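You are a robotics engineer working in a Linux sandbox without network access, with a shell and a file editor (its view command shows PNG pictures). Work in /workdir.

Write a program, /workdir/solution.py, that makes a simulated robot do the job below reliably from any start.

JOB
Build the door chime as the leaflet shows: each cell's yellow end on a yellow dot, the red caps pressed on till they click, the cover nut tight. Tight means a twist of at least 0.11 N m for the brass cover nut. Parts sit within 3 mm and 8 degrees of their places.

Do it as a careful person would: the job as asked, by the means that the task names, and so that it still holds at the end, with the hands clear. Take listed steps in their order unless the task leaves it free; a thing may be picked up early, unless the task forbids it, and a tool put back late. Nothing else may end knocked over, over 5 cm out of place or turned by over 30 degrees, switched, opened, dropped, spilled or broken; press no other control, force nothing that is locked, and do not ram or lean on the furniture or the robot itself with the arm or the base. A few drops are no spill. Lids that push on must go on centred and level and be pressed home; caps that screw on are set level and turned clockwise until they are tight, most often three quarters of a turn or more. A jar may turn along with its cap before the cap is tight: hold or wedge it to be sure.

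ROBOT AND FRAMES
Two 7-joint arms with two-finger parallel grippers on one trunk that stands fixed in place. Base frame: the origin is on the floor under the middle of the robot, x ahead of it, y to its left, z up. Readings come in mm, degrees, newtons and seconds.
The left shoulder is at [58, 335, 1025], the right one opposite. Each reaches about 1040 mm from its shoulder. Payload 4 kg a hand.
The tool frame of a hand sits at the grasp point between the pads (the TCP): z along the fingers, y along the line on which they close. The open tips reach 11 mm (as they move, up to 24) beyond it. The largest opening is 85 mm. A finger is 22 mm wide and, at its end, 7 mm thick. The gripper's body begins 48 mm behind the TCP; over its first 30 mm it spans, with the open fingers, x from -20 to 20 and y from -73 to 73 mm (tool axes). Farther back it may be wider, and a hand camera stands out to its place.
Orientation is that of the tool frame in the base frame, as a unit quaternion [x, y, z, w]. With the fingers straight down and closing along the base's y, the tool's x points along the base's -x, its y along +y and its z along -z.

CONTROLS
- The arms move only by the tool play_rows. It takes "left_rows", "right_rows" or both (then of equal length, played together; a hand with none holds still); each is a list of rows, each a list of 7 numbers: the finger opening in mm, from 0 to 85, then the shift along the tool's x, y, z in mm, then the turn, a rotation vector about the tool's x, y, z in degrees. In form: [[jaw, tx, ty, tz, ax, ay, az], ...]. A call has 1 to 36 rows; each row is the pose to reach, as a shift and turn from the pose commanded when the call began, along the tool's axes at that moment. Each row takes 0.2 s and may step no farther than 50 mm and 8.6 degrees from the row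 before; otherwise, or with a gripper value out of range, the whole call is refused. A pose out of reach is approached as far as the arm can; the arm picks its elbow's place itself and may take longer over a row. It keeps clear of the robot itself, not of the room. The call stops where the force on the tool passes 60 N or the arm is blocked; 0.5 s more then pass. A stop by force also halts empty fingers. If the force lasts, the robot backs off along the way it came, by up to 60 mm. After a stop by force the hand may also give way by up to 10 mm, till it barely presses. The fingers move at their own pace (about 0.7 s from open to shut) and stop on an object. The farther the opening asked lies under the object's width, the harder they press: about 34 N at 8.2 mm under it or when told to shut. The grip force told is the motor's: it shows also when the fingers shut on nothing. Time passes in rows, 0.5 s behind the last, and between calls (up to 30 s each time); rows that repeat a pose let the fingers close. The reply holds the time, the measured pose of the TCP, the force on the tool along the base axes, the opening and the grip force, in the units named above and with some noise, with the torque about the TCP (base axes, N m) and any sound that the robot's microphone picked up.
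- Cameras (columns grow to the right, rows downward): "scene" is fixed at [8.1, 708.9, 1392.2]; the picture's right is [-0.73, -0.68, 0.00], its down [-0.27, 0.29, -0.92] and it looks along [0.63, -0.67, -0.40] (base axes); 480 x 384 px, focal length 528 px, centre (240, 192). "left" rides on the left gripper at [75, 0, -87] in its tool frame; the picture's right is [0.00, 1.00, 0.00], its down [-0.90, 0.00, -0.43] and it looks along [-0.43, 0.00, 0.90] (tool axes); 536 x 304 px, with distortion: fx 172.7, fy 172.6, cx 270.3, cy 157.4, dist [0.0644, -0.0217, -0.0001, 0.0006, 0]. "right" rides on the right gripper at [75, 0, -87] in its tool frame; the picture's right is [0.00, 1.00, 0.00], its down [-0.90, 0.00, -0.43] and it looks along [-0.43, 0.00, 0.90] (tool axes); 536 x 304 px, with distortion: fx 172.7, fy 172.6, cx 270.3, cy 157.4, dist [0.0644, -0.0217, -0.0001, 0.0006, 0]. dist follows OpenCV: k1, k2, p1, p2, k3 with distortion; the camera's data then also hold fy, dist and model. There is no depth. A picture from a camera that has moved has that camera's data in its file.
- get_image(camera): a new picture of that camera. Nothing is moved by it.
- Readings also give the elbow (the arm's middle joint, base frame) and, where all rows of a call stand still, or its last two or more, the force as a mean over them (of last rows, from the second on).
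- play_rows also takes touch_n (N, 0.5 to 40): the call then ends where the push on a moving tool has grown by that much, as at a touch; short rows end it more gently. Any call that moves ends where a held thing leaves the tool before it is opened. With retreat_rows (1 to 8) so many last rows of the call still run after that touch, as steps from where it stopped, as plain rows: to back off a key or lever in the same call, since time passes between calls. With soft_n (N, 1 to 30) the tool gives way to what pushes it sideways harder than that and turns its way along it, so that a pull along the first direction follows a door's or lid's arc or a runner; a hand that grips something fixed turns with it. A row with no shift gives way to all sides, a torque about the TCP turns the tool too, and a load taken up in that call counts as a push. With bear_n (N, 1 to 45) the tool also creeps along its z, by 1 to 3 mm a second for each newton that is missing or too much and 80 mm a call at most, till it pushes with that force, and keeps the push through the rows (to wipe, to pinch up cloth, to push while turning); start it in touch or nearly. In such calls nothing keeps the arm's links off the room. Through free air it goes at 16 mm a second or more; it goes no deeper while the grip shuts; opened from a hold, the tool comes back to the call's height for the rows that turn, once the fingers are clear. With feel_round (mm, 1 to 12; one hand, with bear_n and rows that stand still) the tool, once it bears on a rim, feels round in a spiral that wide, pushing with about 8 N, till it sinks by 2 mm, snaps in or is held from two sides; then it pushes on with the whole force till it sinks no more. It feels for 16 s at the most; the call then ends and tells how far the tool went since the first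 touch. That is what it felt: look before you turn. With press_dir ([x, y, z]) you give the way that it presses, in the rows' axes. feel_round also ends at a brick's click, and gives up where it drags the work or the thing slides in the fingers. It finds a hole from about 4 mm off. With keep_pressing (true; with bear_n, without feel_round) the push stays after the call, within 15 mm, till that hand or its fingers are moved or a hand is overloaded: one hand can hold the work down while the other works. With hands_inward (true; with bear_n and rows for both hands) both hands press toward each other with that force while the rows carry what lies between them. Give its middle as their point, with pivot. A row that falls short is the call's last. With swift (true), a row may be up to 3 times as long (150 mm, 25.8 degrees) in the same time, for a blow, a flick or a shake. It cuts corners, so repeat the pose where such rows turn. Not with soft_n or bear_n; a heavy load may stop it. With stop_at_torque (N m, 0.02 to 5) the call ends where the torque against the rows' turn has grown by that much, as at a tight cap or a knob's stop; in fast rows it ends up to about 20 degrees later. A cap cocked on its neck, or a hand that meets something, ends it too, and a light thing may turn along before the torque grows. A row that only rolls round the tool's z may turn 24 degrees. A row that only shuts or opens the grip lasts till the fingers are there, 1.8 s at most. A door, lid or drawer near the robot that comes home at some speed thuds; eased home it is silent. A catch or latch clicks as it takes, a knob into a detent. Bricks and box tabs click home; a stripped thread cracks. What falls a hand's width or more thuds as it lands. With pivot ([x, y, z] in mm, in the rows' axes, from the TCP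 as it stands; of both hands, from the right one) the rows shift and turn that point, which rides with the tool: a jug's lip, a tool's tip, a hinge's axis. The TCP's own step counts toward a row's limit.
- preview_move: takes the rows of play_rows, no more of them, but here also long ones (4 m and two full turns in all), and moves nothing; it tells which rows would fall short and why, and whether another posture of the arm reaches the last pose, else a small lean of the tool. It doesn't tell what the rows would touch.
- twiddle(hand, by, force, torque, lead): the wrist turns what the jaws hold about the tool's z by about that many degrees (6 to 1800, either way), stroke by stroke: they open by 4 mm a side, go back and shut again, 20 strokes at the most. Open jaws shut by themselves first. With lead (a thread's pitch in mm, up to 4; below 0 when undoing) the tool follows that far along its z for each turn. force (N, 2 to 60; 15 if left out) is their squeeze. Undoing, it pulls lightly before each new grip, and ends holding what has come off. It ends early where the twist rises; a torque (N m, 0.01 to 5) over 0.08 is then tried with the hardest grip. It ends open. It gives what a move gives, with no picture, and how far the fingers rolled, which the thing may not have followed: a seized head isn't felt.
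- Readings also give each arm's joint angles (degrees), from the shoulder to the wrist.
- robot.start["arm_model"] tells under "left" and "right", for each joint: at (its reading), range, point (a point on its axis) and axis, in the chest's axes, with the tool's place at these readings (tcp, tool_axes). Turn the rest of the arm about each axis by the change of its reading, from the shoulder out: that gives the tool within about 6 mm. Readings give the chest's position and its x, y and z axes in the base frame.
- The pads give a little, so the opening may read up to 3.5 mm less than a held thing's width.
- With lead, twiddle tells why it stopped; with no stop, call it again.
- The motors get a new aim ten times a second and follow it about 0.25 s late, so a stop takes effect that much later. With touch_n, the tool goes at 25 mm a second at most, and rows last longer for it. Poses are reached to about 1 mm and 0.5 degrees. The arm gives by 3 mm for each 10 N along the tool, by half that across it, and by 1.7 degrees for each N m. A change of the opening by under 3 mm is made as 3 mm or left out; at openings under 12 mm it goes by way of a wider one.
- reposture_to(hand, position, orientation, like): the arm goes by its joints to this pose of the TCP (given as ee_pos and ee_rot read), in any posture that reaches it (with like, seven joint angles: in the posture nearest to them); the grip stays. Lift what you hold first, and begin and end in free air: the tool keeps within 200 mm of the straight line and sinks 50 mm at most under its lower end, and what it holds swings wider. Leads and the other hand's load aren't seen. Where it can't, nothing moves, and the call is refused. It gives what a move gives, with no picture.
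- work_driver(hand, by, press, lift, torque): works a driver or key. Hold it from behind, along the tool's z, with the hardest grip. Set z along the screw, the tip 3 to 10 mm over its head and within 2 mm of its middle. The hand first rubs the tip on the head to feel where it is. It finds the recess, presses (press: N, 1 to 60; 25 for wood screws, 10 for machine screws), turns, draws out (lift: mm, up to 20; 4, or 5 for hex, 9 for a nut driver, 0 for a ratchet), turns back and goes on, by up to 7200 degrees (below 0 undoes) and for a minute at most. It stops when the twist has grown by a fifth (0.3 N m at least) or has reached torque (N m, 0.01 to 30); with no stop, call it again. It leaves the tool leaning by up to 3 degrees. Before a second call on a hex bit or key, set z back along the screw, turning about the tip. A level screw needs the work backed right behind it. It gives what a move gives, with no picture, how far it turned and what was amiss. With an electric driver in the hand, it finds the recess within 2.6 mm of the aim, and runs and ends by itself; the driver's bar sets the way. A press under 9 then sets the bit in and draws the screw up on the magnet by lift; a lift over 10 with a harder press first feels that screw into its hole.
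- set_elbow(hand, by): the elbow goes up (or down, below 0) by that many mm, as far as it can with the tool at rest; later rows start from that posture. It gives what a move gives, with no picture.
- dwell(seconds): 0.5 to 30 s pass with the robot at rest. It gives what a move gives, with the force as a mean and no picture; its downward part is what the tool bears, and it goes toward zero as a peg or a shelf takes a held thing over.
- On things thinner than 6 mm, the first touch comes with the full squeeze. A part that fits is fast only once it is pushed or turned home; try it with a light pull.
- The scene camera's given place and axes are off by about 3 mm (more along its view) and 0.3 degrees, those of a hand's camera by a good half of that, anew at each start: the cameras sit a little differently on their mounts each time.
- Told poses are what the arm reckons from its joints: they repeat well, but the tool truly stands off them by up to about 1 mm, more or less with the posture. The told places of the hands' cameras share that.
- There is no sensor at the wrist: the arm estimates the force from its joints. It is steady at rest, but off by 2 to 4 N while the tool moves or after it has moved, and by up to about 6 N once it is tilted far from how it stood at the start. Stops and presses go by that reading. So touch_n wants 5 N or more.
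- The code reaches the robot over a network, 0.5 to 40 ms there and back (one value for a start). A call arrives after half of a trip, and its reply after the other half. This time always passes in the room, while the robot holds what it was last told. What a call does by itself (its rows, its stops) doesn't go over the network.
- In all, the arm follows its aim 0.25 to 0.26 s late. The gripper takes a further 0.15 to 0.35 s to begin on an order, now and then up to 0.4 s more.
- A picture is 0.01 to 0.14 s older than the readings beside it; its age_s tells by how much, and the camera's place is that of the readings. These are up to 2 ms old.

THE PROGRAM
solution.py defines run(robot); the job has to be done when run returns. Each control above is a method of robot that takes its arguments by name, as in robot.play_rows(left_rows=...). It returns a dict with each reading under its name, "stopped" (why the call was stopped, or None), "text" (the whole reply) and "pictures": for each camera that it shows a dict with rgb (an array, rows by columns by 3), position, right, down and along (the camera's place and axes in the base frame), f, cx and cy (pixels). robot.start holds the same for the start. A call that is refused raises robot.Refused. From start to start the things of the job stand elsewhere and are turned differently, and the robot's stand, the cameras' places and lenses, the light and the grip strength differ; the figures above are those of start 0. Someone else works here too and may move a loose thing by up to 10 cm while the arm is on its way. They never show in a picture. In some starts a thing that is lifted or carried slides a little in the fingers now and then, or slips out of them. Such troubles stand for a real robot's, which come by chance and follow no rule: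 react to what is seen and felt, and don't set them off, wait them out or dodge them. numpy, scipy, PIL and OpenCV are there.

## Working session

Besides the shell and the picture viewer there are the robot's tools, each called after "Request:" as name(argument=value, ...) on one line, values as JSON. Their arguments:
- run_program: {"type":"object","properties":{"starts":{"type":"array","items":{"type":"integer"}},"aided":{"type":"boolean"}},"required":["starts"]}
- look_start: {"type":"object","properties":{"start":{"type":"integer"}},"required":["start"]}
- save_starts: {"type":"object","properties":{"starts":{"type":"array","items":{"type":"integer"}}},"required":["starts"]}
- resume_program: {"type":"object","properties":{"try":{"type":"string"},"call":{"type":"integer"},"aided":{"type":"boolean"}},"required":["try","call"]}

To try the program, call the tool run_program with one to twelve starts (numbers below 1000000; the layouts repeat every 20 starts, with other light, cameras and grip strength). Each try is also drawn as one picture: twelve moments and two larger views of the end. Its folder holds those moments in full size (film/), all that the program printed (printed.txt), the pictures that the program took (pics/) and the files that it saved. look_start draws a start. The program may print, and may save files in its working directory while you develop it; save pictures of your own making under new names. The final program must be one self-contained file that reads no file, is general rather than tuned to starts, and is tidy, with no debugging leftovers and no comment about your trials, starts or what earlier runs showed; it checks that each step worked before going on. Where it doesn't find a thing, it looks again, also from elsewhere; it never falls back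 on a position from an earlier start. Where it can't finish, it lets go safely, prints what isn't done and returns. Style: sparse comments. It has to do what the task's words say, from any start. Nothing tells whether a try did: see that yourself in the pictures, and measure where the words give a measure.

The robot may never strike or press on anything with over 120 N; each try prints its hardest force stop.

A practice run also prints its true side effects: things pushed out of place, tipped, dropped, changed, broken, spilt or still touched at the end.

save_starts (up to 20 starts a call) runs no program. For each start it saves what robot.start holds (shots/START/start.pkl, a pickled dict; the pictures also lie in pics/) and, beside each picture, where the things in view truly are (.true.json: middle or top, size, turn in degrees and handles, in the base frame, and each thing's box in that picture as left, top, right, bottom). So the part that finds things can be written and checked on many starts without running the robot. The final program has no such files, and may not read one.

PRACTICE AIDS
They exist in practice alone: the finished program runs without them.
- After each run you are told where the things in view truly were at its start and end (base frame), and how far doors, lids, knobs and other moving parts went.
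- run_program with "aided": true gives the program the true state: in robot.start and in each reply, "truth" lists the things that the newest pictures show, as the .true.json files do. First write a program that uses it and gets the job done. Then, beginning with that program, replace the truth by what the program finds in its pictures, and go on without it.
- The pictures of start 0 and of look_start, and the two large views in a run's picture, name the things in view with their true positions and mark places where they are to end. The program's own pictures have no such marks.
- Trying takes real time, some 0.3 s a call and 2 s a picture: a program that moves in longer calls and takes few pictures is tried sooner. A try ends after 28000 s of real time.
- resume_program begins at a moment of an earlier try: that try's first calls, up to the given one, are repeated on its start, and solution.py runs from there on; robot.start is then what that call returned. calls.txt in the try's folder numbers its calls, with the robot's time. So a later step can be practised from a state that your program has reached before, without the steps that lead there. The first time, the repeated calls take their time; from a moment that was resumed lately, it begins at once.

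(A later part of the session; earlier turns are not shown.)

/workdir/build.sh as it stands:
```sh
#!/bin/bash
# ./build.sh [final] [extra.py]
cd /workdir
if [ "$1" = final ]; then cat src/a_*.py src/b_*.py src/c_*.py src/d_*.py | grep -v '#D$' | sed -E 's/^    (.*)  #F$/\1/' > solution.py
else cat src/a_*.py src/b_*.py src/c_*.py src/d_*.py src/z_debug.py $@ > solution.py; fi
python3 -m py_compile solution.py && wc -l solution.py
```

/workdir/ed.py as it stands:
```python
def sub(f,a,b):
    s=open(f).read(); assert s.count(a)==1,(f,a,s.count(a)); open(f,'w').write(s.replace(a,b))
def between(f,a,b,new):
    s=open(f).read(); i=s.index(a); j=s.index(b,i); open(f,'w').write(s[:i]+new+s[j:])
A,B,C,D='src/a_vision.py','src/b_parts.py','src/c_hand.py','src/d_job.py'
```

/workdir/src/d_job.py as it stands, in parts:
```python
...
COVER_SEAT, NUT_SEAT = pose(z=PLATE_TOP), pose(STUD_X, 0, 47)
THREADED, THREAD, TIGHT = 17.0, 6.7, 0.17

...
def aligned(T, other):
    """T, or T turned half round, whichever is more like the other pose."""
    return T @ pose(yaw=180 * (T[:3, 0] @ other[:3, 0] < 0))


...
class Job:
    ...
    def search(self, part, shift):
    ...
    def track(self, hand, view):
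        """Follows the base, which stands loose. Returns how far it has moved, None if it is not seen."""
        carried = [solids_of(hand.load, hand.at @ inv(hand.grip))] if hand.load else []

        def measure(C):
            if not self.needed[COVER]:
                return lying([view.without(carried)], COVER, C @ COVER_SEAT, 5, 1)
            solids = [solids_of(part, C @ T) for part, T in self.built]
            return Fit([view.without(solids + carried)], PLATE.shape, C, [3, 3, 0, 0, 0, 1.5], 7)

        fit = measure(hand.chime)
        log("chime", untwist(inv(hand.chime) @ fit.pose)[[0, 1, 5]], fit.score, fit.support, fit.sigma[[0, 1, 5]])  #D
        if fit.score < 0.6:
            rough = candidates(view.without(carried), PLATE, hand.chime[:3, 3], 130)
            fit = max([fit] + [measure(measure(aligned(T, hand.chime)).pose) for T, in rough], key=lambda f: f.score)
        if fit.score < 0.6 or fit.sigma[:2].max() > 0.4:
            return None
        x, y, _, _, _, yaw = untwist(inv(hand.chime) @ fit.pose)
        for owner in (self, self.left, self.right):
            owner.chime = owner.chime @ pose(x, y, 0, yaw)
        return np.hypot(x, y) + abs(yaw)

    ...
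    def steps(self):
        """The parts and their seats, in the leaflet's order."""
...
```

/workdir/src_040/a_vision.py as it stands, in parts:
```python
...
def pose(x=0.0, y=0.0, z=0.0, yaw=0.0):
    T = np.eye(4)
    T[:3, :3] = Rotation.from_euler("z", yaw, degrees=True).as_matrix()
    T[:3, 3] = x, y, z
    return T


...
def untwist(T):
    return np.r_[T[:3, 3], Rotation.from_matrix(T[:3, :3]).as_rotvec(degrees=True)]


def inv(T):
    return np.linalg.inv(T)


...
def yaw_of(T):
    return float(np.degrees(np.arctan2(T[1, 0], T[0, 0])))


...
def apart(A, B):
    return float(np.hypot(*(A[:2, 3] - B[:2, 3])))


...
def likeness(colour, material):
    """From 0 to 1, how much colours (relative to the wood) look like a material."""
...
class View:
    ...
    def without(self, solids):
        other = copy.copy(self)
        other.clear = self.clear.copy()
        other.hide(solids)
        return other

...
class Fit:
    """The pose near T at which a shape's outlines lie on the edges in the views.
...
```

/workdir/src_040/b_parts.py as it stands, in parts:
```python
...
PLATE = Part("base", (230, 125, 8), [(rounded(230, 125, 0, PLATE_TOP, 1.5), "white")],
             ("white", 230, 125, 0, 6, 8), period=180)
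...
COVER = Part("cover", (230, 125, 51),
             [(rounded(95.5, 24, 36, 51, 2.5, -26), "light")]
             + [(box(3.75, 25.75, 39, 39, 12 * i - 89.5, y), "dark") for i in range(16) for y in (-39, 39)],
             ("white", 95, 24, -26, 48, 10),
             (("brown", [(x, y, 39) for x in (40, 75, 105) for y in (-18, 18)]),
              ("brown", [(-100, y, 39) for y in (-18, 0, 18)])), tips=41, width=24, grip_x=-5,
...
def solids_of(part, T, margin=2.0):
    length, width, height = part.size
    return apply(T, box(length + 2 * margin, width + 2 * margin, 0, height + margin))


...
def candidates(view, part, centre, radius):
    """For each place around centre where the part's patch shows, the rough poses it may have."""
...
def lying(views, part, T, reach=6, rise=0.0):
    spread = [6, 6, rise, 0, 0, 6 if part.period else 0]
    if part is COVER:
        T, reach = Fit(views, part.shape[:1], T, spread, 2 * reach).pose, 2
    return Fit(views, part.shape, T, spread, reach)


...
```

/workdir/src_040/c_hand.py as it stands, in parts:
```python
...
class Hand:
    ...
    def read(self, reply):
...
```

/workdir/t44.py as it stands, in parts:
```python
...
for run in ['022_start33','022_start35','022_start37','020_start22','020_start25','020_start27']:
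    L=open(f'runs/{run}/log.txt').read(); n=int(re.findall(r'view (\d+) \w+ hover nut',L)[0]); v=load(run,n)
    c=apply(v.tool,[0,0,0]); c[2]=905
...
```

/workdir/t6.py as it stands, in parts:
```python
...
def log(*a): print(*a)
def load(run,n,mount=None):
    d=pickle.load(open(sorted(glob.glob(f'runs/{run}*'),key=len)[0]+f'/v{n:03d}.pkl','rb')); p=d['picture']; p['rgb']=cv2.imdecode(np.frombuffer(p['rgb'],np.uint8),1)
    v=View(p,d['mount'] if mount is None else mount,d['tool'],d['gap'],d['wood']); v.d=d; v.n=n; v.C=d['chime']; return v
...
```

```bash
cd /workdir && sed -n 70,78p src/b_parts.py; grep -n "view 10[4-9] \|view 11[01] \|\] chime" runs/032_start15/log.txt | tail -16 | cut -c1-110; python3 t6.py 032_start15 0.75 4 106 107 108 109 110 111 && cp mine/o.png mine/o1.png; python3 - <<'E'
import re
n=0
for l in open('runs/043_start99/log.txt'):
    m=re.search(r'  view (\d+) ',l)
    if m: n=m[1]
    if '] chime' in l: print(n,l.split('chime')[1].split(']')[1].split()[0],end='; ')
E
```

```text
COVER = Part("cover", (230, 125, 51),
             [(rounded(95.5, 24, 36, 51, 2.5, -26), "light")]
             + [(box(3.75, 25.75, 39, 39, 12 * i - 89.5, y), "dark") for i in range(16) for y in (-39, 39)],
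             ("white", 95, 24, -26, 48, 10),
             (("brown", [(x, y, 39) for x in (40, 75, 105) for y in (-18, 18)]),
              ("brown", [(-100, y, 39) for y in (-18, 0, 18)])), tips=41, width=24, grip_x=-5,
             play=(2, 2, 1, 3, 2, 1))
NUT = Part("nut", (22, 22, 14), [(cylinder(22.3, 14, 14), "brass"), (cylinder(6, 14, 14), "not brass")],
           ("brass", 22, 22, 0, 14, 6), period=0, tips=4, width=22)
673:[1083 c487] chime [-0.11  0.02  0.07] 0.99 154 [0.08 0.07 0.03] 0.03
755:[1243 c549] chime [-0.21 -0.48  0.07] 0.89 839 [0.02 0.05 0.02] -0.02
781:[1305 c569]   view 104 left stray nut
788:[1319 c572]   view 105 left hover nut
795:[1338 c578]   view 106 left offer nut
796:[1338 c578] chime [ 0.15  0.69 -0.1 ] 0.94 1203 [0.02 0.03 0.02] 0.18
812:[1383 c591]   view 107 left nut
813:[1383 c591] chime [-0.42 -6.92 -0.19] 0.68 460 [0.06 0.11 0.07] 0.17
824:[1566 c602]   view 108 left nut
825:[1566 c602] chime [-0.45  4.77 -0.65] 0.92 719 [0.04 0.06 0.04] 0.16
836:[1735 c613]   view 109 left nut
837:[1735 c613] chime [ 0.01 -6.11  0.02] 0.68 464 [0.06 0.11 0.06] 0.17
848:[1908 c624]   view 110 left nut
849:[1908 c624] chime [ 0.26  0.   -0.15] 0.68 487 [0.05 0.11 0.06] 0.18
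862:[1967 c636]   view 111 left tight
863:[1967 c636] chime [-11.84   1.48   0.05] 0.72 460 [0.07 0.12 0.06] 0.14
20 0.97; 27 0.97; 29 0.61; 30 0.62; 34 0.6; 38 0.6; 44 0.61; 46 0.62; 50 0.6; 54 0.6; 60 0.61; 64 0.6; 68 0.61; 72 0.42; 74 0.97; 76 0.98; 78 0.98; 
```

View /workdir/mine/o1.png

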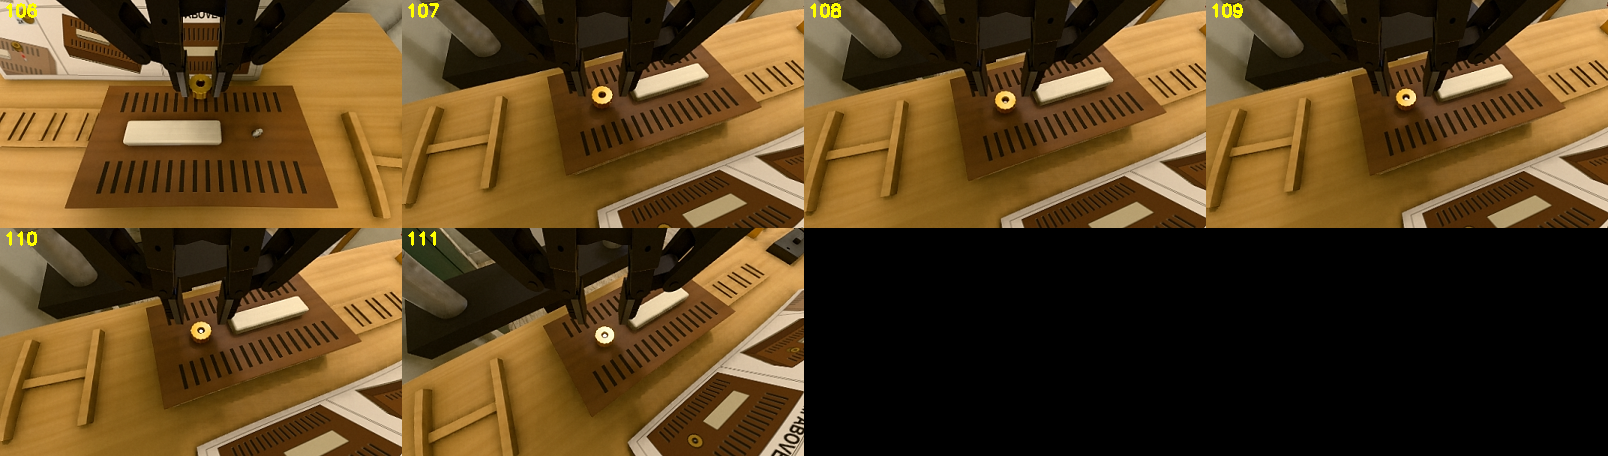

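```bash
cd /workdir && sed -n '/^class Fit/,/^def /p' src/a_vision.py; sed -n '/^def lying/,/^def /p' src/*.py | head -12
```

```text
class Fit:
    """The pose near T at which a shape's outlines lie on the edges in the views.

    spread tells how far it may differ from T along and about the shape's own axes."""

    def __init__(self, views, shape, T, spread, reach=6):
        spread = np.r_[np.maximum(spread, 1e-3), 0.3]
        x = np.zeros(7)
        for span in (reach, reach, (reach + 2) / 2, 2, 1.5):
            edges = [find_edges(view, shape, T @ twist(x), span) for view in views]
            weights = np.concatenate([e[3] for e in edges])

            def misses(x):
                at = T @ twist(x)
                return np.concatenate([((view.project(apply(at, points)) - seen) * normals).sum(1) + x[6]
                                       for view, (points, normals, seen, _) in zip(views, edges)])

            x, sigma = solve(misses, weights, x, np.zeros(7), spread, max(0.5, span - 1))
        self.pose, self.sigma = T @ twist(x), sigma[:6]
        good = (np.abs(misses(x)) < 0.7) & (weights > 0.2)
        self.support = int(good.sum())
        self.score = self.support / max(len(good), 8)
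def lying(views, part, T, reach=6, rise=0.0):
    spread = [6, 6, rise, 0, 0, 6 if part.period else 0]
    if part is COVER:
        T, reach = Fit(views, part.shape[:1], T, spread, 2 * reach).pose, 2
    return Fit(views, part.shape, T, spread, reach)


def sightings(view, part, centre, radius):
```

```bash
cd /workdir && sed -n '/def without/,/^$/p' src/a_vision.py && python3 - <<'E'
from ed import *
s=open(D).read()
a=s.index("        carried = [solids_of(hand.load, hand.at @ inv(hand.grip))] if hand.load else []")
b=s.index("        x, y, _, _, _, yaw = untwist(inv(hand.chime) @ fit.pose)")
new='''        view = view.without([solids_of(hand.load, hand.at @ inv(hand.grip))] if hand.load else [])
        top, last = (PLATE, hand.chime) if self.needed[COVER] else (COVER, hand.chime @ COVER_SEAT)

        def measure(T):
            if top is COVER:
                return max(Fit([view], COVER.shape, T, [3, 3, 1, 0, 0, 1.5], 2), lying([view], COVER, T, 5, 1),
                           key=lambda fit: fit.score)
            solids = [solids_of(part, T @ seat) for part, seat in self.built]
            return Fit([view.without(solids)], PLATE.shape, T, [3, 3, 0, 0, 0, 1.5], 7)

        fits = [measure(last)]
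        log("chime", untwist(inv(last) @ fits[0].pose)[[0, 1, 5]], fits[0].score, fits[0].support, fits[0].sigma[[0, 1, 5]])  #D
        if fits[0].score < 0.85:
            rough = sum(candidates(view, top, last[:3, 3], 130), [])
            fits += [measure(measure(aligned(T, last)).pose) for T in rough]
        fits = [fit for fit in fits if fit.score > 0.65 and fit.sigma[:2].max() < 0.4]
        if not fits:
            return None
        fit = max(fits, key=lambda fit: fit.score * fit.support)
'''
open(D,'w').write(s[:a]+new+s[b:])
sub(D,"THREADED, THREAD, TIGHT = 17.0,","THREADED, THREAD, TIGHT = 19.5,")
E
cat > t73.py <<'E'
from t6 import *
import types,re,collections
def log(*a): pass
import t6; t6.log=log
def job_for(v,built,covered,C):
    j=Job.__new__(Job); h=types.SimpleNamespace(load=None,chime=C)
    j.left=h; j.right=types.SimpleNamespace(chime=C); j.chime=C; j.built=built; j.needed={COVER:0 if covered else 1}
    return j,h
def tr(v,built,covered,C):
    j,h=job_for(v,built,covered,C); r=j.track(h,v); return r,h.chime
if __name__=='__main__':
    for run,ns,cov in (('043_start99',[29,30,34,38,44,46,72,74],0),('032_start15',[106,107,108,109,110,111],1)):
        for n in ns:
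            v=load(run,n); t=time.time(); r,C=tr(v,[],cov,v.C)
            print(run,n,v.d['tag'],r and round(r,1),C[:2,3],round(yaw_of(C),1),'%.1fs'%(time.time()-t))
    # displaced priors on ordinary views
    rng=np.random.default_rng(0); res=collections.Counter()
    for d in sorted(glob.glob('runs/033_start*'))[::2]:
        run=d.split('/')[1]; j=Job.__new__(Job); j.sides=[1,-1,1,-1]; steps=j.steps(); k=-1; todo=[]
        for l in open(d+'/log.txt'):
            if '] STEP' in l: k+=1
            m=re.search(r'  view (\d+) \w+ (offer \w.*|nut)$',l.strip())
            if m and 'cover' not in m[2]: todo.append((int(m[1]),k))
        for n,k in [todo[i] for i in rng.choice(len(todo),7,replace=False)]:
            v=load(run,n); built=steps[:k]; cov=k>=17
            r0,C0=tr(v,built,cov,v.C)
            for sh in ((rng.choice([-1,1])*rng.uniform(8,70),0,0),(rng.uniform(-60,60),rng.uniform(-40,40),rng.uniform(-10,10))):
                r,C=tr(v,built,cov,C0@pose(sh[0],sh[1],0,sh[2]))
                out='none' if r is None else 'ok' if apart(C,C0)<1.5 else 'WRONG'
                res[cov,out]+=1
                if out!='ok': print(run,n,v.d['tag'],np.round(sh),out,round(apart(C,C0),1))
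    print(res)
E
time python3 t73.py
```

```text
    def without(self, solids):
        other = copy.copy(self)
        other.clear = self.clear.copy()
        other.hide(solids)
        return other

043_start99 29 offer grommet 24.4 [466.85  34.47] -87.7 0.1s
043_start99 30 offer grommet 13.0 [466.79  34.21] -87.7 0.1s
043_start99 34 stray grommet 22.3 [466.3   41.99] -86.4 0.1s
043_start99 38 stray grommet 13.4 [466.53  42.11] -86.4 0.1s
043_start99 44 offer grommet 13.1 [466.38  41.63] -86.3 0.1s
043_start99 46 offer grommet 13.1 [466.18  41.42] -86.4 0.1s
043_start99 72 stray grommet None [463.14  43.37] -84.5 0.1s
043_start99 74 offer grommet 1.8 [461.87  56.51] -84.5 0.0s
032_start15 106 offer nut 0.8 [522.2   18.89] -90.1 0.1s
032_start15 107 nut 1.0 [521.57  19.3 ] -90.3 0.1s
032_start15 108 nut 5.4 [520.05  19.74] -90.9 0.1s
032_start15 109 nut 0.1 [520.14  19.76] -90.9 0.1s
032_start15 110 nut 5.9 [519.61  19.5 ] -91.1 0.5s
032_start15 111 tight 6.0 [519.89  19.33] -91.0 0.8s
033_start56 28 offer clamp [-62.   0.   0.] none 61.5
033_start56 28 offer clamp [  5. -16.  -2.] none 16.8
033_start56 30 offer coil [-32.   0.   0.] none 31.8
033_start56 30 offer coil [60. 38.  4.] none 71.0
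033_start56 41 offer long bar [51.  0.  0.] none 50.7
033_start56 41 offer long bar [-13. -29.   4.] none 32.1
033_start56 45 offer cap [41.  0.  0.] none 40.6
033_start56 45 offer cap [-23.  -1.   8.] none 22.8
033_start58 48 offer cap [29.  0.  0.] none 28.8
033_start58 48 offer cap [-42.  -4.   6.] none 42.2
033_start58 42 offer short bar [11.  0.  0.] none 11.2
033_start58 42 offer short bar [-11. -24.  -8.] none 26.7
033_start58 44 offer cap [31.  0.  0.] none 30.6
033_start58 44 offer cap [-47.  10.   9.] none 48.5
033_start60 44 offer coil [57.  0.  0.] none 56.7
033_start60 64 offer cap [15.  0.  0.] none 15.1
033_start60 64 offer cap [27. 34.  9.] none 43.9
033_start60 58 offer short bar [9. 0. 0.] none 8.9
033_start60 58 offer short bar [44. 38.  9.] none 58.2
033_start60 54 offer grommet [-68.   0.   0.] none 68.3
033_start60 54 offer grommet [47. 26. -0.] none 53.4
033_start60 73 nut [-35.   0.   0.] WRONG 36.0
033_start62 44 offer cap [-63.   0.   0.] none 63.1
033_start62 44 offer cap [-33. -30.  -4.] none 44.5
033_start62 57 nut [-34.   0.   0.] WRONG 36.0
033_start62 56 nut [-31.   0.   0.] WRONG 24.0
033_start64 51 offer cap [12.  0.  0.] none 11.7
033_start64 51 offer cap [-14.  -6.  -0.] none 15.4
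033_start64 29 offer clamp [-56.   0.   0.] none 56.1
033_start64 29 offer clamp [-23. -18.   7.] none 29.4
033_start64 59 nut [-67.   0.   0.] WRONG 60.0
033_start64 43 offer short bar [17.  0.  0.] none 16.8
033_start64 43 offer short bar [20. 17. -7.] none 26.7
033_start66 46 offer cap [-56.   0.   0.] none 55.9
033_start66 46 offer cap [57.  7. -4.] none 57.8
033_start66 40 offer long bar [50.  0.  0.] none 49.7
033_start66 40 offer long bar [-37.   6.   2.] none 37.1
033_start66 32 offer grommet [-32.   0.   0.] WRONG 34.1
033_start66 32 offer grommet [-52.  18.  -8.] none 55.5
033_start66 48 offer cap [-32.   0.   0.] none 32.5
033_start66 48 offer cap [45. -2.  8.] none 44.9
033_start66 38 offer grommet [-65.   0.   0.] none 64.8
033_start66 38 offer grommet [-45. -34.  -9.] none 56.2
033_start66 42 offer short bar [62.  0.  0.] none 61.9
033_start66 42 offer short bar [16. -0. -7.] none 16.1
Counter({(False, 'none'): 40, (False, 'ok'): 33, (True, 'ok'): 6, (True, 'WRONG'): 4, (False, 'WRONG'): 1})
real	0m15.101s
user	0m15.125s
sys	0m0.058s
```

```bash
cd /workdir && sed -n '/^def likeness/,/^class /p' src/a_vision.py | head -50; sed -n '/^def patch_scores/,/^def /p' src/b_parts.py; grep -n -A2 "^PLATE = " src/b_parts.py
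```

```text
def likeness(colour, material):
    """From 0 to 1, how much colours (relative to the wood) look like a material."""
    r, g, b = np.moveaxis(np.maximum(colour, 0.01), -1, 0)
    warm, yellow = np.log(r / g), np.log(g / b)
    tests = {
        "wood": lambda: ramp(abs(warm), 0.22, 0.12) * ramp(yellow, -0.42, -0.28) * ramp(r, 0.2, 0.35),
        "white": lambda: ramp(yellow, -0.1, -0.25) * ramp(g, 0.55, 0.8) * ramp(warm, -0.6, -0.45),
        "dark": lambda: ramp(r, 0.45, 0.3) * ramp(warm, -0.6, -0.4) * ramp(yellow, 0.9, 0.5),
        "grey": lambda: ramp(r, 0.6, 0.45) * ramp(warm, 0.1, 0.0) * ramp(warm, -0.7, -0.5),
        "red": lambda: ramp(warm, 0.22, 0.42) * ramp(yellow, 0.9, 0.6) * ramp(r, 0.12, 0.22),
        "orange": lambda: ramp(warm, 0.2, 0.35) * ramp(yellow, 0.3, 0.6) * ramp(r, 0.25, 0.4),
        "brown": lambda: ramp(warm, 0.08, 0.18) * ramp(g, 0.7, 0.5),
        "blue": lambda: ramp(warm, -0.35, -0.6) * ramp(yellow, -0.4, -0.7),
        "green": lambda: ramp(warm, -0.35, -0.65) * ramp(yellow, -0.55, -0.35),
        "yellow": lambda: ramp(yellow - 3 * warm + 1.5 * g, 1.75, 2.05) * ramp(warm, -0.17, -0.11),
        "brass": lambda: (ramp(yellow - 11 * warm, 0.35, 0.65) * ramp(yellow, 0.25, 0.45)
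                          * ramp(warm, -0.45, -0.3) * ramp(r, 0.2, 0.35)),
    }
    return tests[material]().astype(np.float32)


def tip_reach(gap):
    """How far the fingertips stand beyond the TCP."""
    return float(np.interp(gap, [0, 20, 30, 40, 60, 85], [24, 24, 23.3, 22.3, 18.7, 11]))


def gripper_solids(gap):
    g, t = gap / 2, tip_reach(gap)
    solids = [box(40, 80, -70, -48)]
    for s in (-1, 1):
        solids.append(box(22, 12, t - 42, t - 3, 0, s * (g + 6)))
        solids.append(np.vstack([box(26, 33, t - 40, t - 40, 0, s * (g + 16.5)),
                                 box(36, 55 + g / 3, -62, -62, 0, s * (36 + g / 6))]))
    return solids


class View:
def patch_scores(like, seen, length, width, margin, pitch):
    """How well a rectangle along the map's rows is filled, and its surroundings are not."""
    def mean(l, w, x=0.0, y=0.0):
        size = (int(l / pitch) | 1, int(w / pitch) | 1)
        value = (cv2.blur(like, size) + 0.03) / (cv2.blur(seen, size) + 0.06)
        return np.roll(value, (-round(y / pitch), -round(x / pitch)), (0, 1))

    end = min(0.7 * width, length / 3)
    inner = [mean(0.7 * length, 0.7 * width)]
    if length > 1.5 * width:
        inner += [mean(end, 0.7 * width, s * (length - end - 4) / 2) for s in (-1, 1)]
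    outer = [mean(6, width, s * (length / 2 + margin + 3)) for s in (-1, 1)]
    outer += [mean(length, 6, 0, s * (width / 2 + margin + 3)) for s in (-1, 1)]
    whole = mean(length + 2, width + 2)
    return 0.6 * (np.min(inner, axis=0) - np.max(outer, axis=0)) + 0.4 * whole


def candidates(view, part, centre, radius):
53:PLATE = Part("base", (230, 125, 8), [(rounded(230, 125, 0, PLATE_TOP, 1.5), "white")],
54-             ("white", 230, 125, 0, 6, 8), period=180)
55-CELL = Part("cell", (50, 14.2, 14.2), [(rod(13.1, -24.3, 24.3, 7.1), "cell")],
```

```bash
cd /workdir && python3 - <<'E'
from ed import *
sub(A,'''        "white": lambda''','''        "not wood": lambda: 1 - likeness(colour, "wood"),
        "white": lambda''')
sub(D,'''        if fits[0].score < 0.85:
            rough = sum(candidates(view, top, last[:3, 3], 130), [])
''','''        if fits[0].score < 0.85 or top is COVER:
            # The parts on the base hide much of its white.
            looks = (top, replace(PLATE, patch=("not wood", *PLATE.patch[1:]))) if top is PLATE else (top,)
            rough = [T for look in looks for poses in candidates(view, look, last[:3, 3], 130) for T in poses]
''')
E
sed -i 's/if out!=.ok.: print(run/if out=="WRONG" or len(sys.argv)>1 and out!="ok": print(run/' t73.py; time python3 t73.py | tail -n +15
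```

```text
Counter({(False, 'ok'): 54, (False, 'none'): 20, (True, 'ok'): 10})
real	0m33.156s
user	0m33.089s
sys	0m0.121s
```

```bash
cd /workdir && cat > t74.py <<'E'
from t73 import *
j=Job.__new__(Job); j.sides=[1,-1,1,-1]; steps=j.steps()
for run in ('033_start56','033_start58','033_start60','033_start64'):
    k=-1
    for l in open(f'runs/{run}/log.txt'):
        if '] STEP' in l: k+=1
        m=re.search(r'  view (\d+) \w+ (offer \w.*)$',l.strip())
        if m and k in (4,5,7,10,11,13,15):
            v=load(run,int(m[1])); out=[]
            for mat in ('white','not wood'):
                c=candidates(v,replace(PLATE,patch=(mat,*PLATE.patch[1:])),v.C[:3,3]+[20,30,0],130)
                out.append([untwist(inv(v.C)@aligned(p[0],v.C))[[0,1,5]].round().tolist() for p in c][:2])
            print(run,m[1],m[2],out)
E
python3 t74.py
```

```text
033_start56 28 offer clamp [[], [[78.0, 8.0, 21.0]]]
033_start56 30 offer coil [[[10.0, -28.0, 27.0]], [[-2.0, 4.0, 0.0]]]
033_start56 35 offer grommet [[], [[-2.0, -0.0, 0.0]]]
033_start56 41 offer long bar [[], []]
033_start56 43 offer short bar [[], []]
033_start56 47 offer cap [[], [[-6.0, -4.0, -6.0]]]
033_start56 51 offer cap [[], [[-2.0, 4.0, 0.0]]]
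033_start58 28 offer clamp [[], []]
033_start58 30 offer coil [[[-6.0, 0.0, -1.0]], [[-2.0, -4.0, -1.0]]]
033_start58 34 offer grommet [[[-10.0, 0.0, -1.0]], [[-6.0, -4.0, 2.0]]]
033_start58 40 offer long bar [[], []]
033_start58 42 offer short bar [[], []]
033_start58 46 offer cap [[], []]
033_start58 50 offer cap [[], [[-2.0, 0.0, -4.0]]]
033_start60 42 offer clamp [[], [[-26.0, -8.0, -21.0]]]
033_start60 44 offer coil [[[-2.0, 4.0, -0.0]], [[2.0, -0.0, -0.0]]]
033_start60 48 offer grommet [[[2.0, 8.0, -0.0]], [[-2.0, 0.0, -3.0]]]
033_start60 56 offer long bar [[], []]
033_start60 58 offer short bar [[], []]
033_start60 62 offer cap [[], [[-2.0, 0.0, -0.0]]]
033_start60 66 offer cap [[], [[-2.0, 0.0, -3.0]]]
033_start64 29 offer clamp [[], [[82.0, 12.0, 21.0]]]
033_start64 31 offer coil [[[-2.0, 0.0, -0.0]], [[-6.0, 4.0, -0.0]]]
033_start64 35 offer grommet [[[-6.0, 0.0, -0.0]], [[-2.0, 0.0, -0.0]]]
033_start64 41 offer long bar [[], []]
033_start64 43 offer short bar [[], []]
033_start64 47 offer cap [[], [[-2.0, 0.0, -0.0]]]
033_start64 51 offer cap [[], [[-2.0, 4.0, -0.0]]]
```

```bash
cd /workdir && cp src_040/a_vision.py src/a_vision.py && python3 - <<'E'
from ed import *
s=open(D).read()
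a=s.index("        if fits[0].score < 0.85 or top is COVER:")
b=s.index("        fits = [fit for fit in fits if fit.score > 0.65")
new='''        if top is COVER:
            fits += [measure(aligned(T, last)) for poses in candidates(view, COVER, last[:3, 3], 130) for T in poses]
        elif fits[0].score < 0.85:
            tries = [measure(last @ pose(x, y)) for x, y in product(range(-105, 106, 15), repeat=2)]
            fits += [measure(measure(fit.pose).pose) for fit in sorted(tries, key=lambda fit: fit.support)[-12:]]
'''
open(D,'w').write(s[:a]+new+s[b:])
E
time python3 t73.py v
```

```text
043_start99 29 offer grommet 24.4 [466.85  34.47] -87.7 5.0s
043_start99 30 offer grommet 13.0 [466.79  34.21] -87.7 5.1s
043_start99 34 stray grommet 22.3 [466.3   41.99] -86.4 5.2s
043_start99 38 stray grommet 13.4 [466.53  42.11] -86.4 5.0s
043_start99 44 offer grommet 13.2 [466.38  41.63] -86.3 5.3s
043_start99 46 offer grommet 13.1 [466.18  41.42] -86.4 5.2s
043_start99 72 stray grommet 13.7 [461.95  56.87] -84.6 4.7s
043_start99 74 offer grommet 1.8 [461.87  56.51] -84.5 0.0s
032_start15 106 offer nut 0.8 [522.2   18.89] -90.1 1.1s
032_start15 107 nut 1.0 [521.57  19.3 ] -90.3 0.5s
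032_start15 108 nut 5.4 [520.05  19.74] -90.9 0.4s
032_start15 109 nut 0.1 [520.14  19.76] -90.9 0.5s
032_start15 110 nut 5.9 [519.61  19.5 ] -91.1 0.4s
032_start15 111 tight 6.0 [519.89  19.33] -91.0 0.5s
033_start56 28 offer clamp [-62.   0.   0.] none 61.5
033_start56 45 offer cap [-23.  -1.   8.] none 22.8
033_start60 58 offer short bar [9. 0. 0.] none 8.9
033_start64 29 offer clamp [-23. -18.   7.] none 29.4
033_start66 40 offer long bar [-37.   6.   2.] none 37.1
Counter({(False, 'ok'): 69, (True, 'ok'): 10, (False, 'none'): 5})
real	6m41.591s
user	6m33.341s
sys	0m0.116s
```

```bash
cd /workdir; cat > t75.py <<'E'
from t73 import *
j=Job.__new__(Job); j.sides=[1,-1,1,-1]; steps=j.steps(); out=[]
for d in sorted(glob.glob('runs/03[0358]_start*')+glob.glob('runs/032_start*')):
    run=d.split('/')[1]; k=-1; last=None
    for l in open(d+'/log.txt'):
        if '] STEP' in l: k+=1
        m=re.search(r'  view (\d+) \w+ ?(.*)$',l.strip())
        if m:
            if m[2].startswith('stray'): group=group+[int(m[1])] if last=='stray' else [int(m[1])]
            last=m[2][:5]
        m=re.search(r'\] chime \[([^\]]*)\] ([\d.]+) (\d+)',l)
        if m and last=='stray' and float(m[2])<0.86 and k<17:
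            v=load(run,group[-4]); r,C=tr(v,steps[:k],False,v.C); out.append((run[2:],group[-4],float(m[2]),r and round(float(r),1)))
print(len(out),out)
# covered chime in ordinary runs: the tracker should barely move
big=[];n=0
for d in sorted(glob.glob('runs/033_start*')):
    run=d.split('/')[1]
    for l in open(d+'/log.txt'):
        m=re.search(r'  view (\d+) \w+ (nut|offer nut)$',l.strip())
        if m:
            v=load(run,int(m[1])); r,C=tr(v,[],True,v.C); n+=1
            if r is None or r>2.5: big.append((run,m[1],r))
print(n,big)
E
time python3 t75.py
```

```text
21 [('0_start53', 39, 0.81, 0.8), ('0_start53', 43, 0.78, 2.0), ('2_start0', 28, 0.8, 1.8), ('2_start0', 115, 0.82, 0.9), ('2_start0', 123, 0.8, 1.3), ('2_start0', 131, 0.76, 1.1), ('2_start0', 155, 0.8, 0.8), ('2_start13', 50, 0.7, 1.2), ('2_start15', 36, 0.76, 1.0), ('2_start17', 47, 0.8, 0.5), ('2_start4', 77, 0.85, 0.7), ('2_start4', 89, 0.81, 0.6), ('2_start4', 97, 0.73, 0.2), ('2_start4', 121, 0.85, 1.3), ('2_start4', 129, 0.84, 1.7), ('2_start5', 44, 0.84, 0.3), ('8_start19', 55, 0.79, None), ('8_start26', 45, 0.81, 2.5), ('8_start30', 37, 0.81, 2.0), ('8_start38', 28, 0.8, 2.5), ('8_start39', 95, 0.78, 2.5)]
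60 []
real	2m7.806s
user	2m7.431s
sys	0m0.122s
```

```bash
cd /workdir && cp -r src src_044 && ./build.sh final && cp solution.py final_044.py && diff final_039.py solution.py; awk 'length>125' solution.py | wc -l; grep -nE "#D|#F|pickle|TAG|OFF|open\(" solution.py; python3 - <<'E'
import ast,re
s=open('/workdir/solution.py').read(); t=ast.parse(s)
names=[n.name for n in ast.walk(t) if isinstance(n,(ast.FunctionDef,ast.ClassDef))]+[x.id for n in t.body if isinstance(n,ast.Assign) for x in ast.walk(n.targets[0]) if isinstance(x,ast.Name)]+[a.asname or a.name for n in t.body if isinstance(n,(ast.Import,ast.ImportFrom)) for a in n.names]
print('unused:',[n for n in names if len(re.findall(r'\b'+n+r'\b',s))<2])
E
```

```text
1626 solution.py
850c850
< THREAD, TIGHT = 6.7, 0.17
---
> THREADED, THREAD, TIGHT = 19.5, 6.7, 0.17
1393c1393,1394
<         carried = [solids_of(hand.load, hand.at @ inv(hand.grip))] if hand.load else []
---
>         view = view.without([solids_of(hand.load, hand.at @ inv(hand.grip))] if hand.load else [])
>         top, last = (PLATE, hand.chime) if self.needed[COVER] else (COVER, hand.chime @ COVER_SEAT)
1395,1405c1396,1410
<         def measure(C):
<             if not self.needed[COVER]:
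<                 return lying([view.without(carried)], COVER, C @ COVER_SEAT, 5, 1)
<             solids = [solids_of(part, C @ T) for part, T in self.built]
<             return Fit([view.without(solids + carried)], PLATE.shape, C, [3, 3, 0, 0, 0, 1.5], 7)
< 
<         fit = measure(hand.chime)
<         if fit.score < 0.6:
<             rough = candidates(view.without(carried), PLATE, hand.chime[:3, 3], 130)
<             fit = max([fit] + [measure(measure(aligned(T, hand.chime)).pose) for T, in rough], key=lambda f: f.score)
<         if fit.score < 0.6 or fit.sigma[:2].max() > 0.4:
---
>         def measure(T):
>             if top is COVER:
>                 return max(Fit([view], COVER.shape, T, [3, 3, 1, 0, 0, 1.5], 2), lying([view], COVER, T, 5, 1),
>                            key=lambda fit: fit.score)
>             solids = [solids_of(part, T @ seat) for part, seat in self.built]
>             return Fit([view.without(solids)], PLATE.shape, T, [3, 3, 0, 0, 0, 1.5], 7)
> 
>         fits = [measure(last)]
>         if top is COVER:
>             fits += [measure(aligned(T, last)) for poses in candidates(view, COVER, last[:3, 3], 130) for T in poses]
>         elif fits[0].score < 0.85:
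>             tries = [measure(last @ pose(x, y)) for x, y in product(range(-105, 106, 15), repeat=2)]
>             fits += [measure(measure(fit.pose).pose) for fit in sorted(tries, key=lambda fit: fit.support)[-12:]]
>         fits = [fit for fit in fits if fit.score > 0.65 and fit.sigma[:2].max() < 0.4]
>         if not fits:
1406a1412
>         fit = max(fits, key=lambda fit: fit.score * fit.support)
1470c1476,1477
<             if height < inside:
---
>             # A grommet that stays wedged on its pin would lift the base; let go, it drops home.
>             if height < inside or again == 2 and hand.load is GROMMET and height < THREADED:
0
unused: []
```

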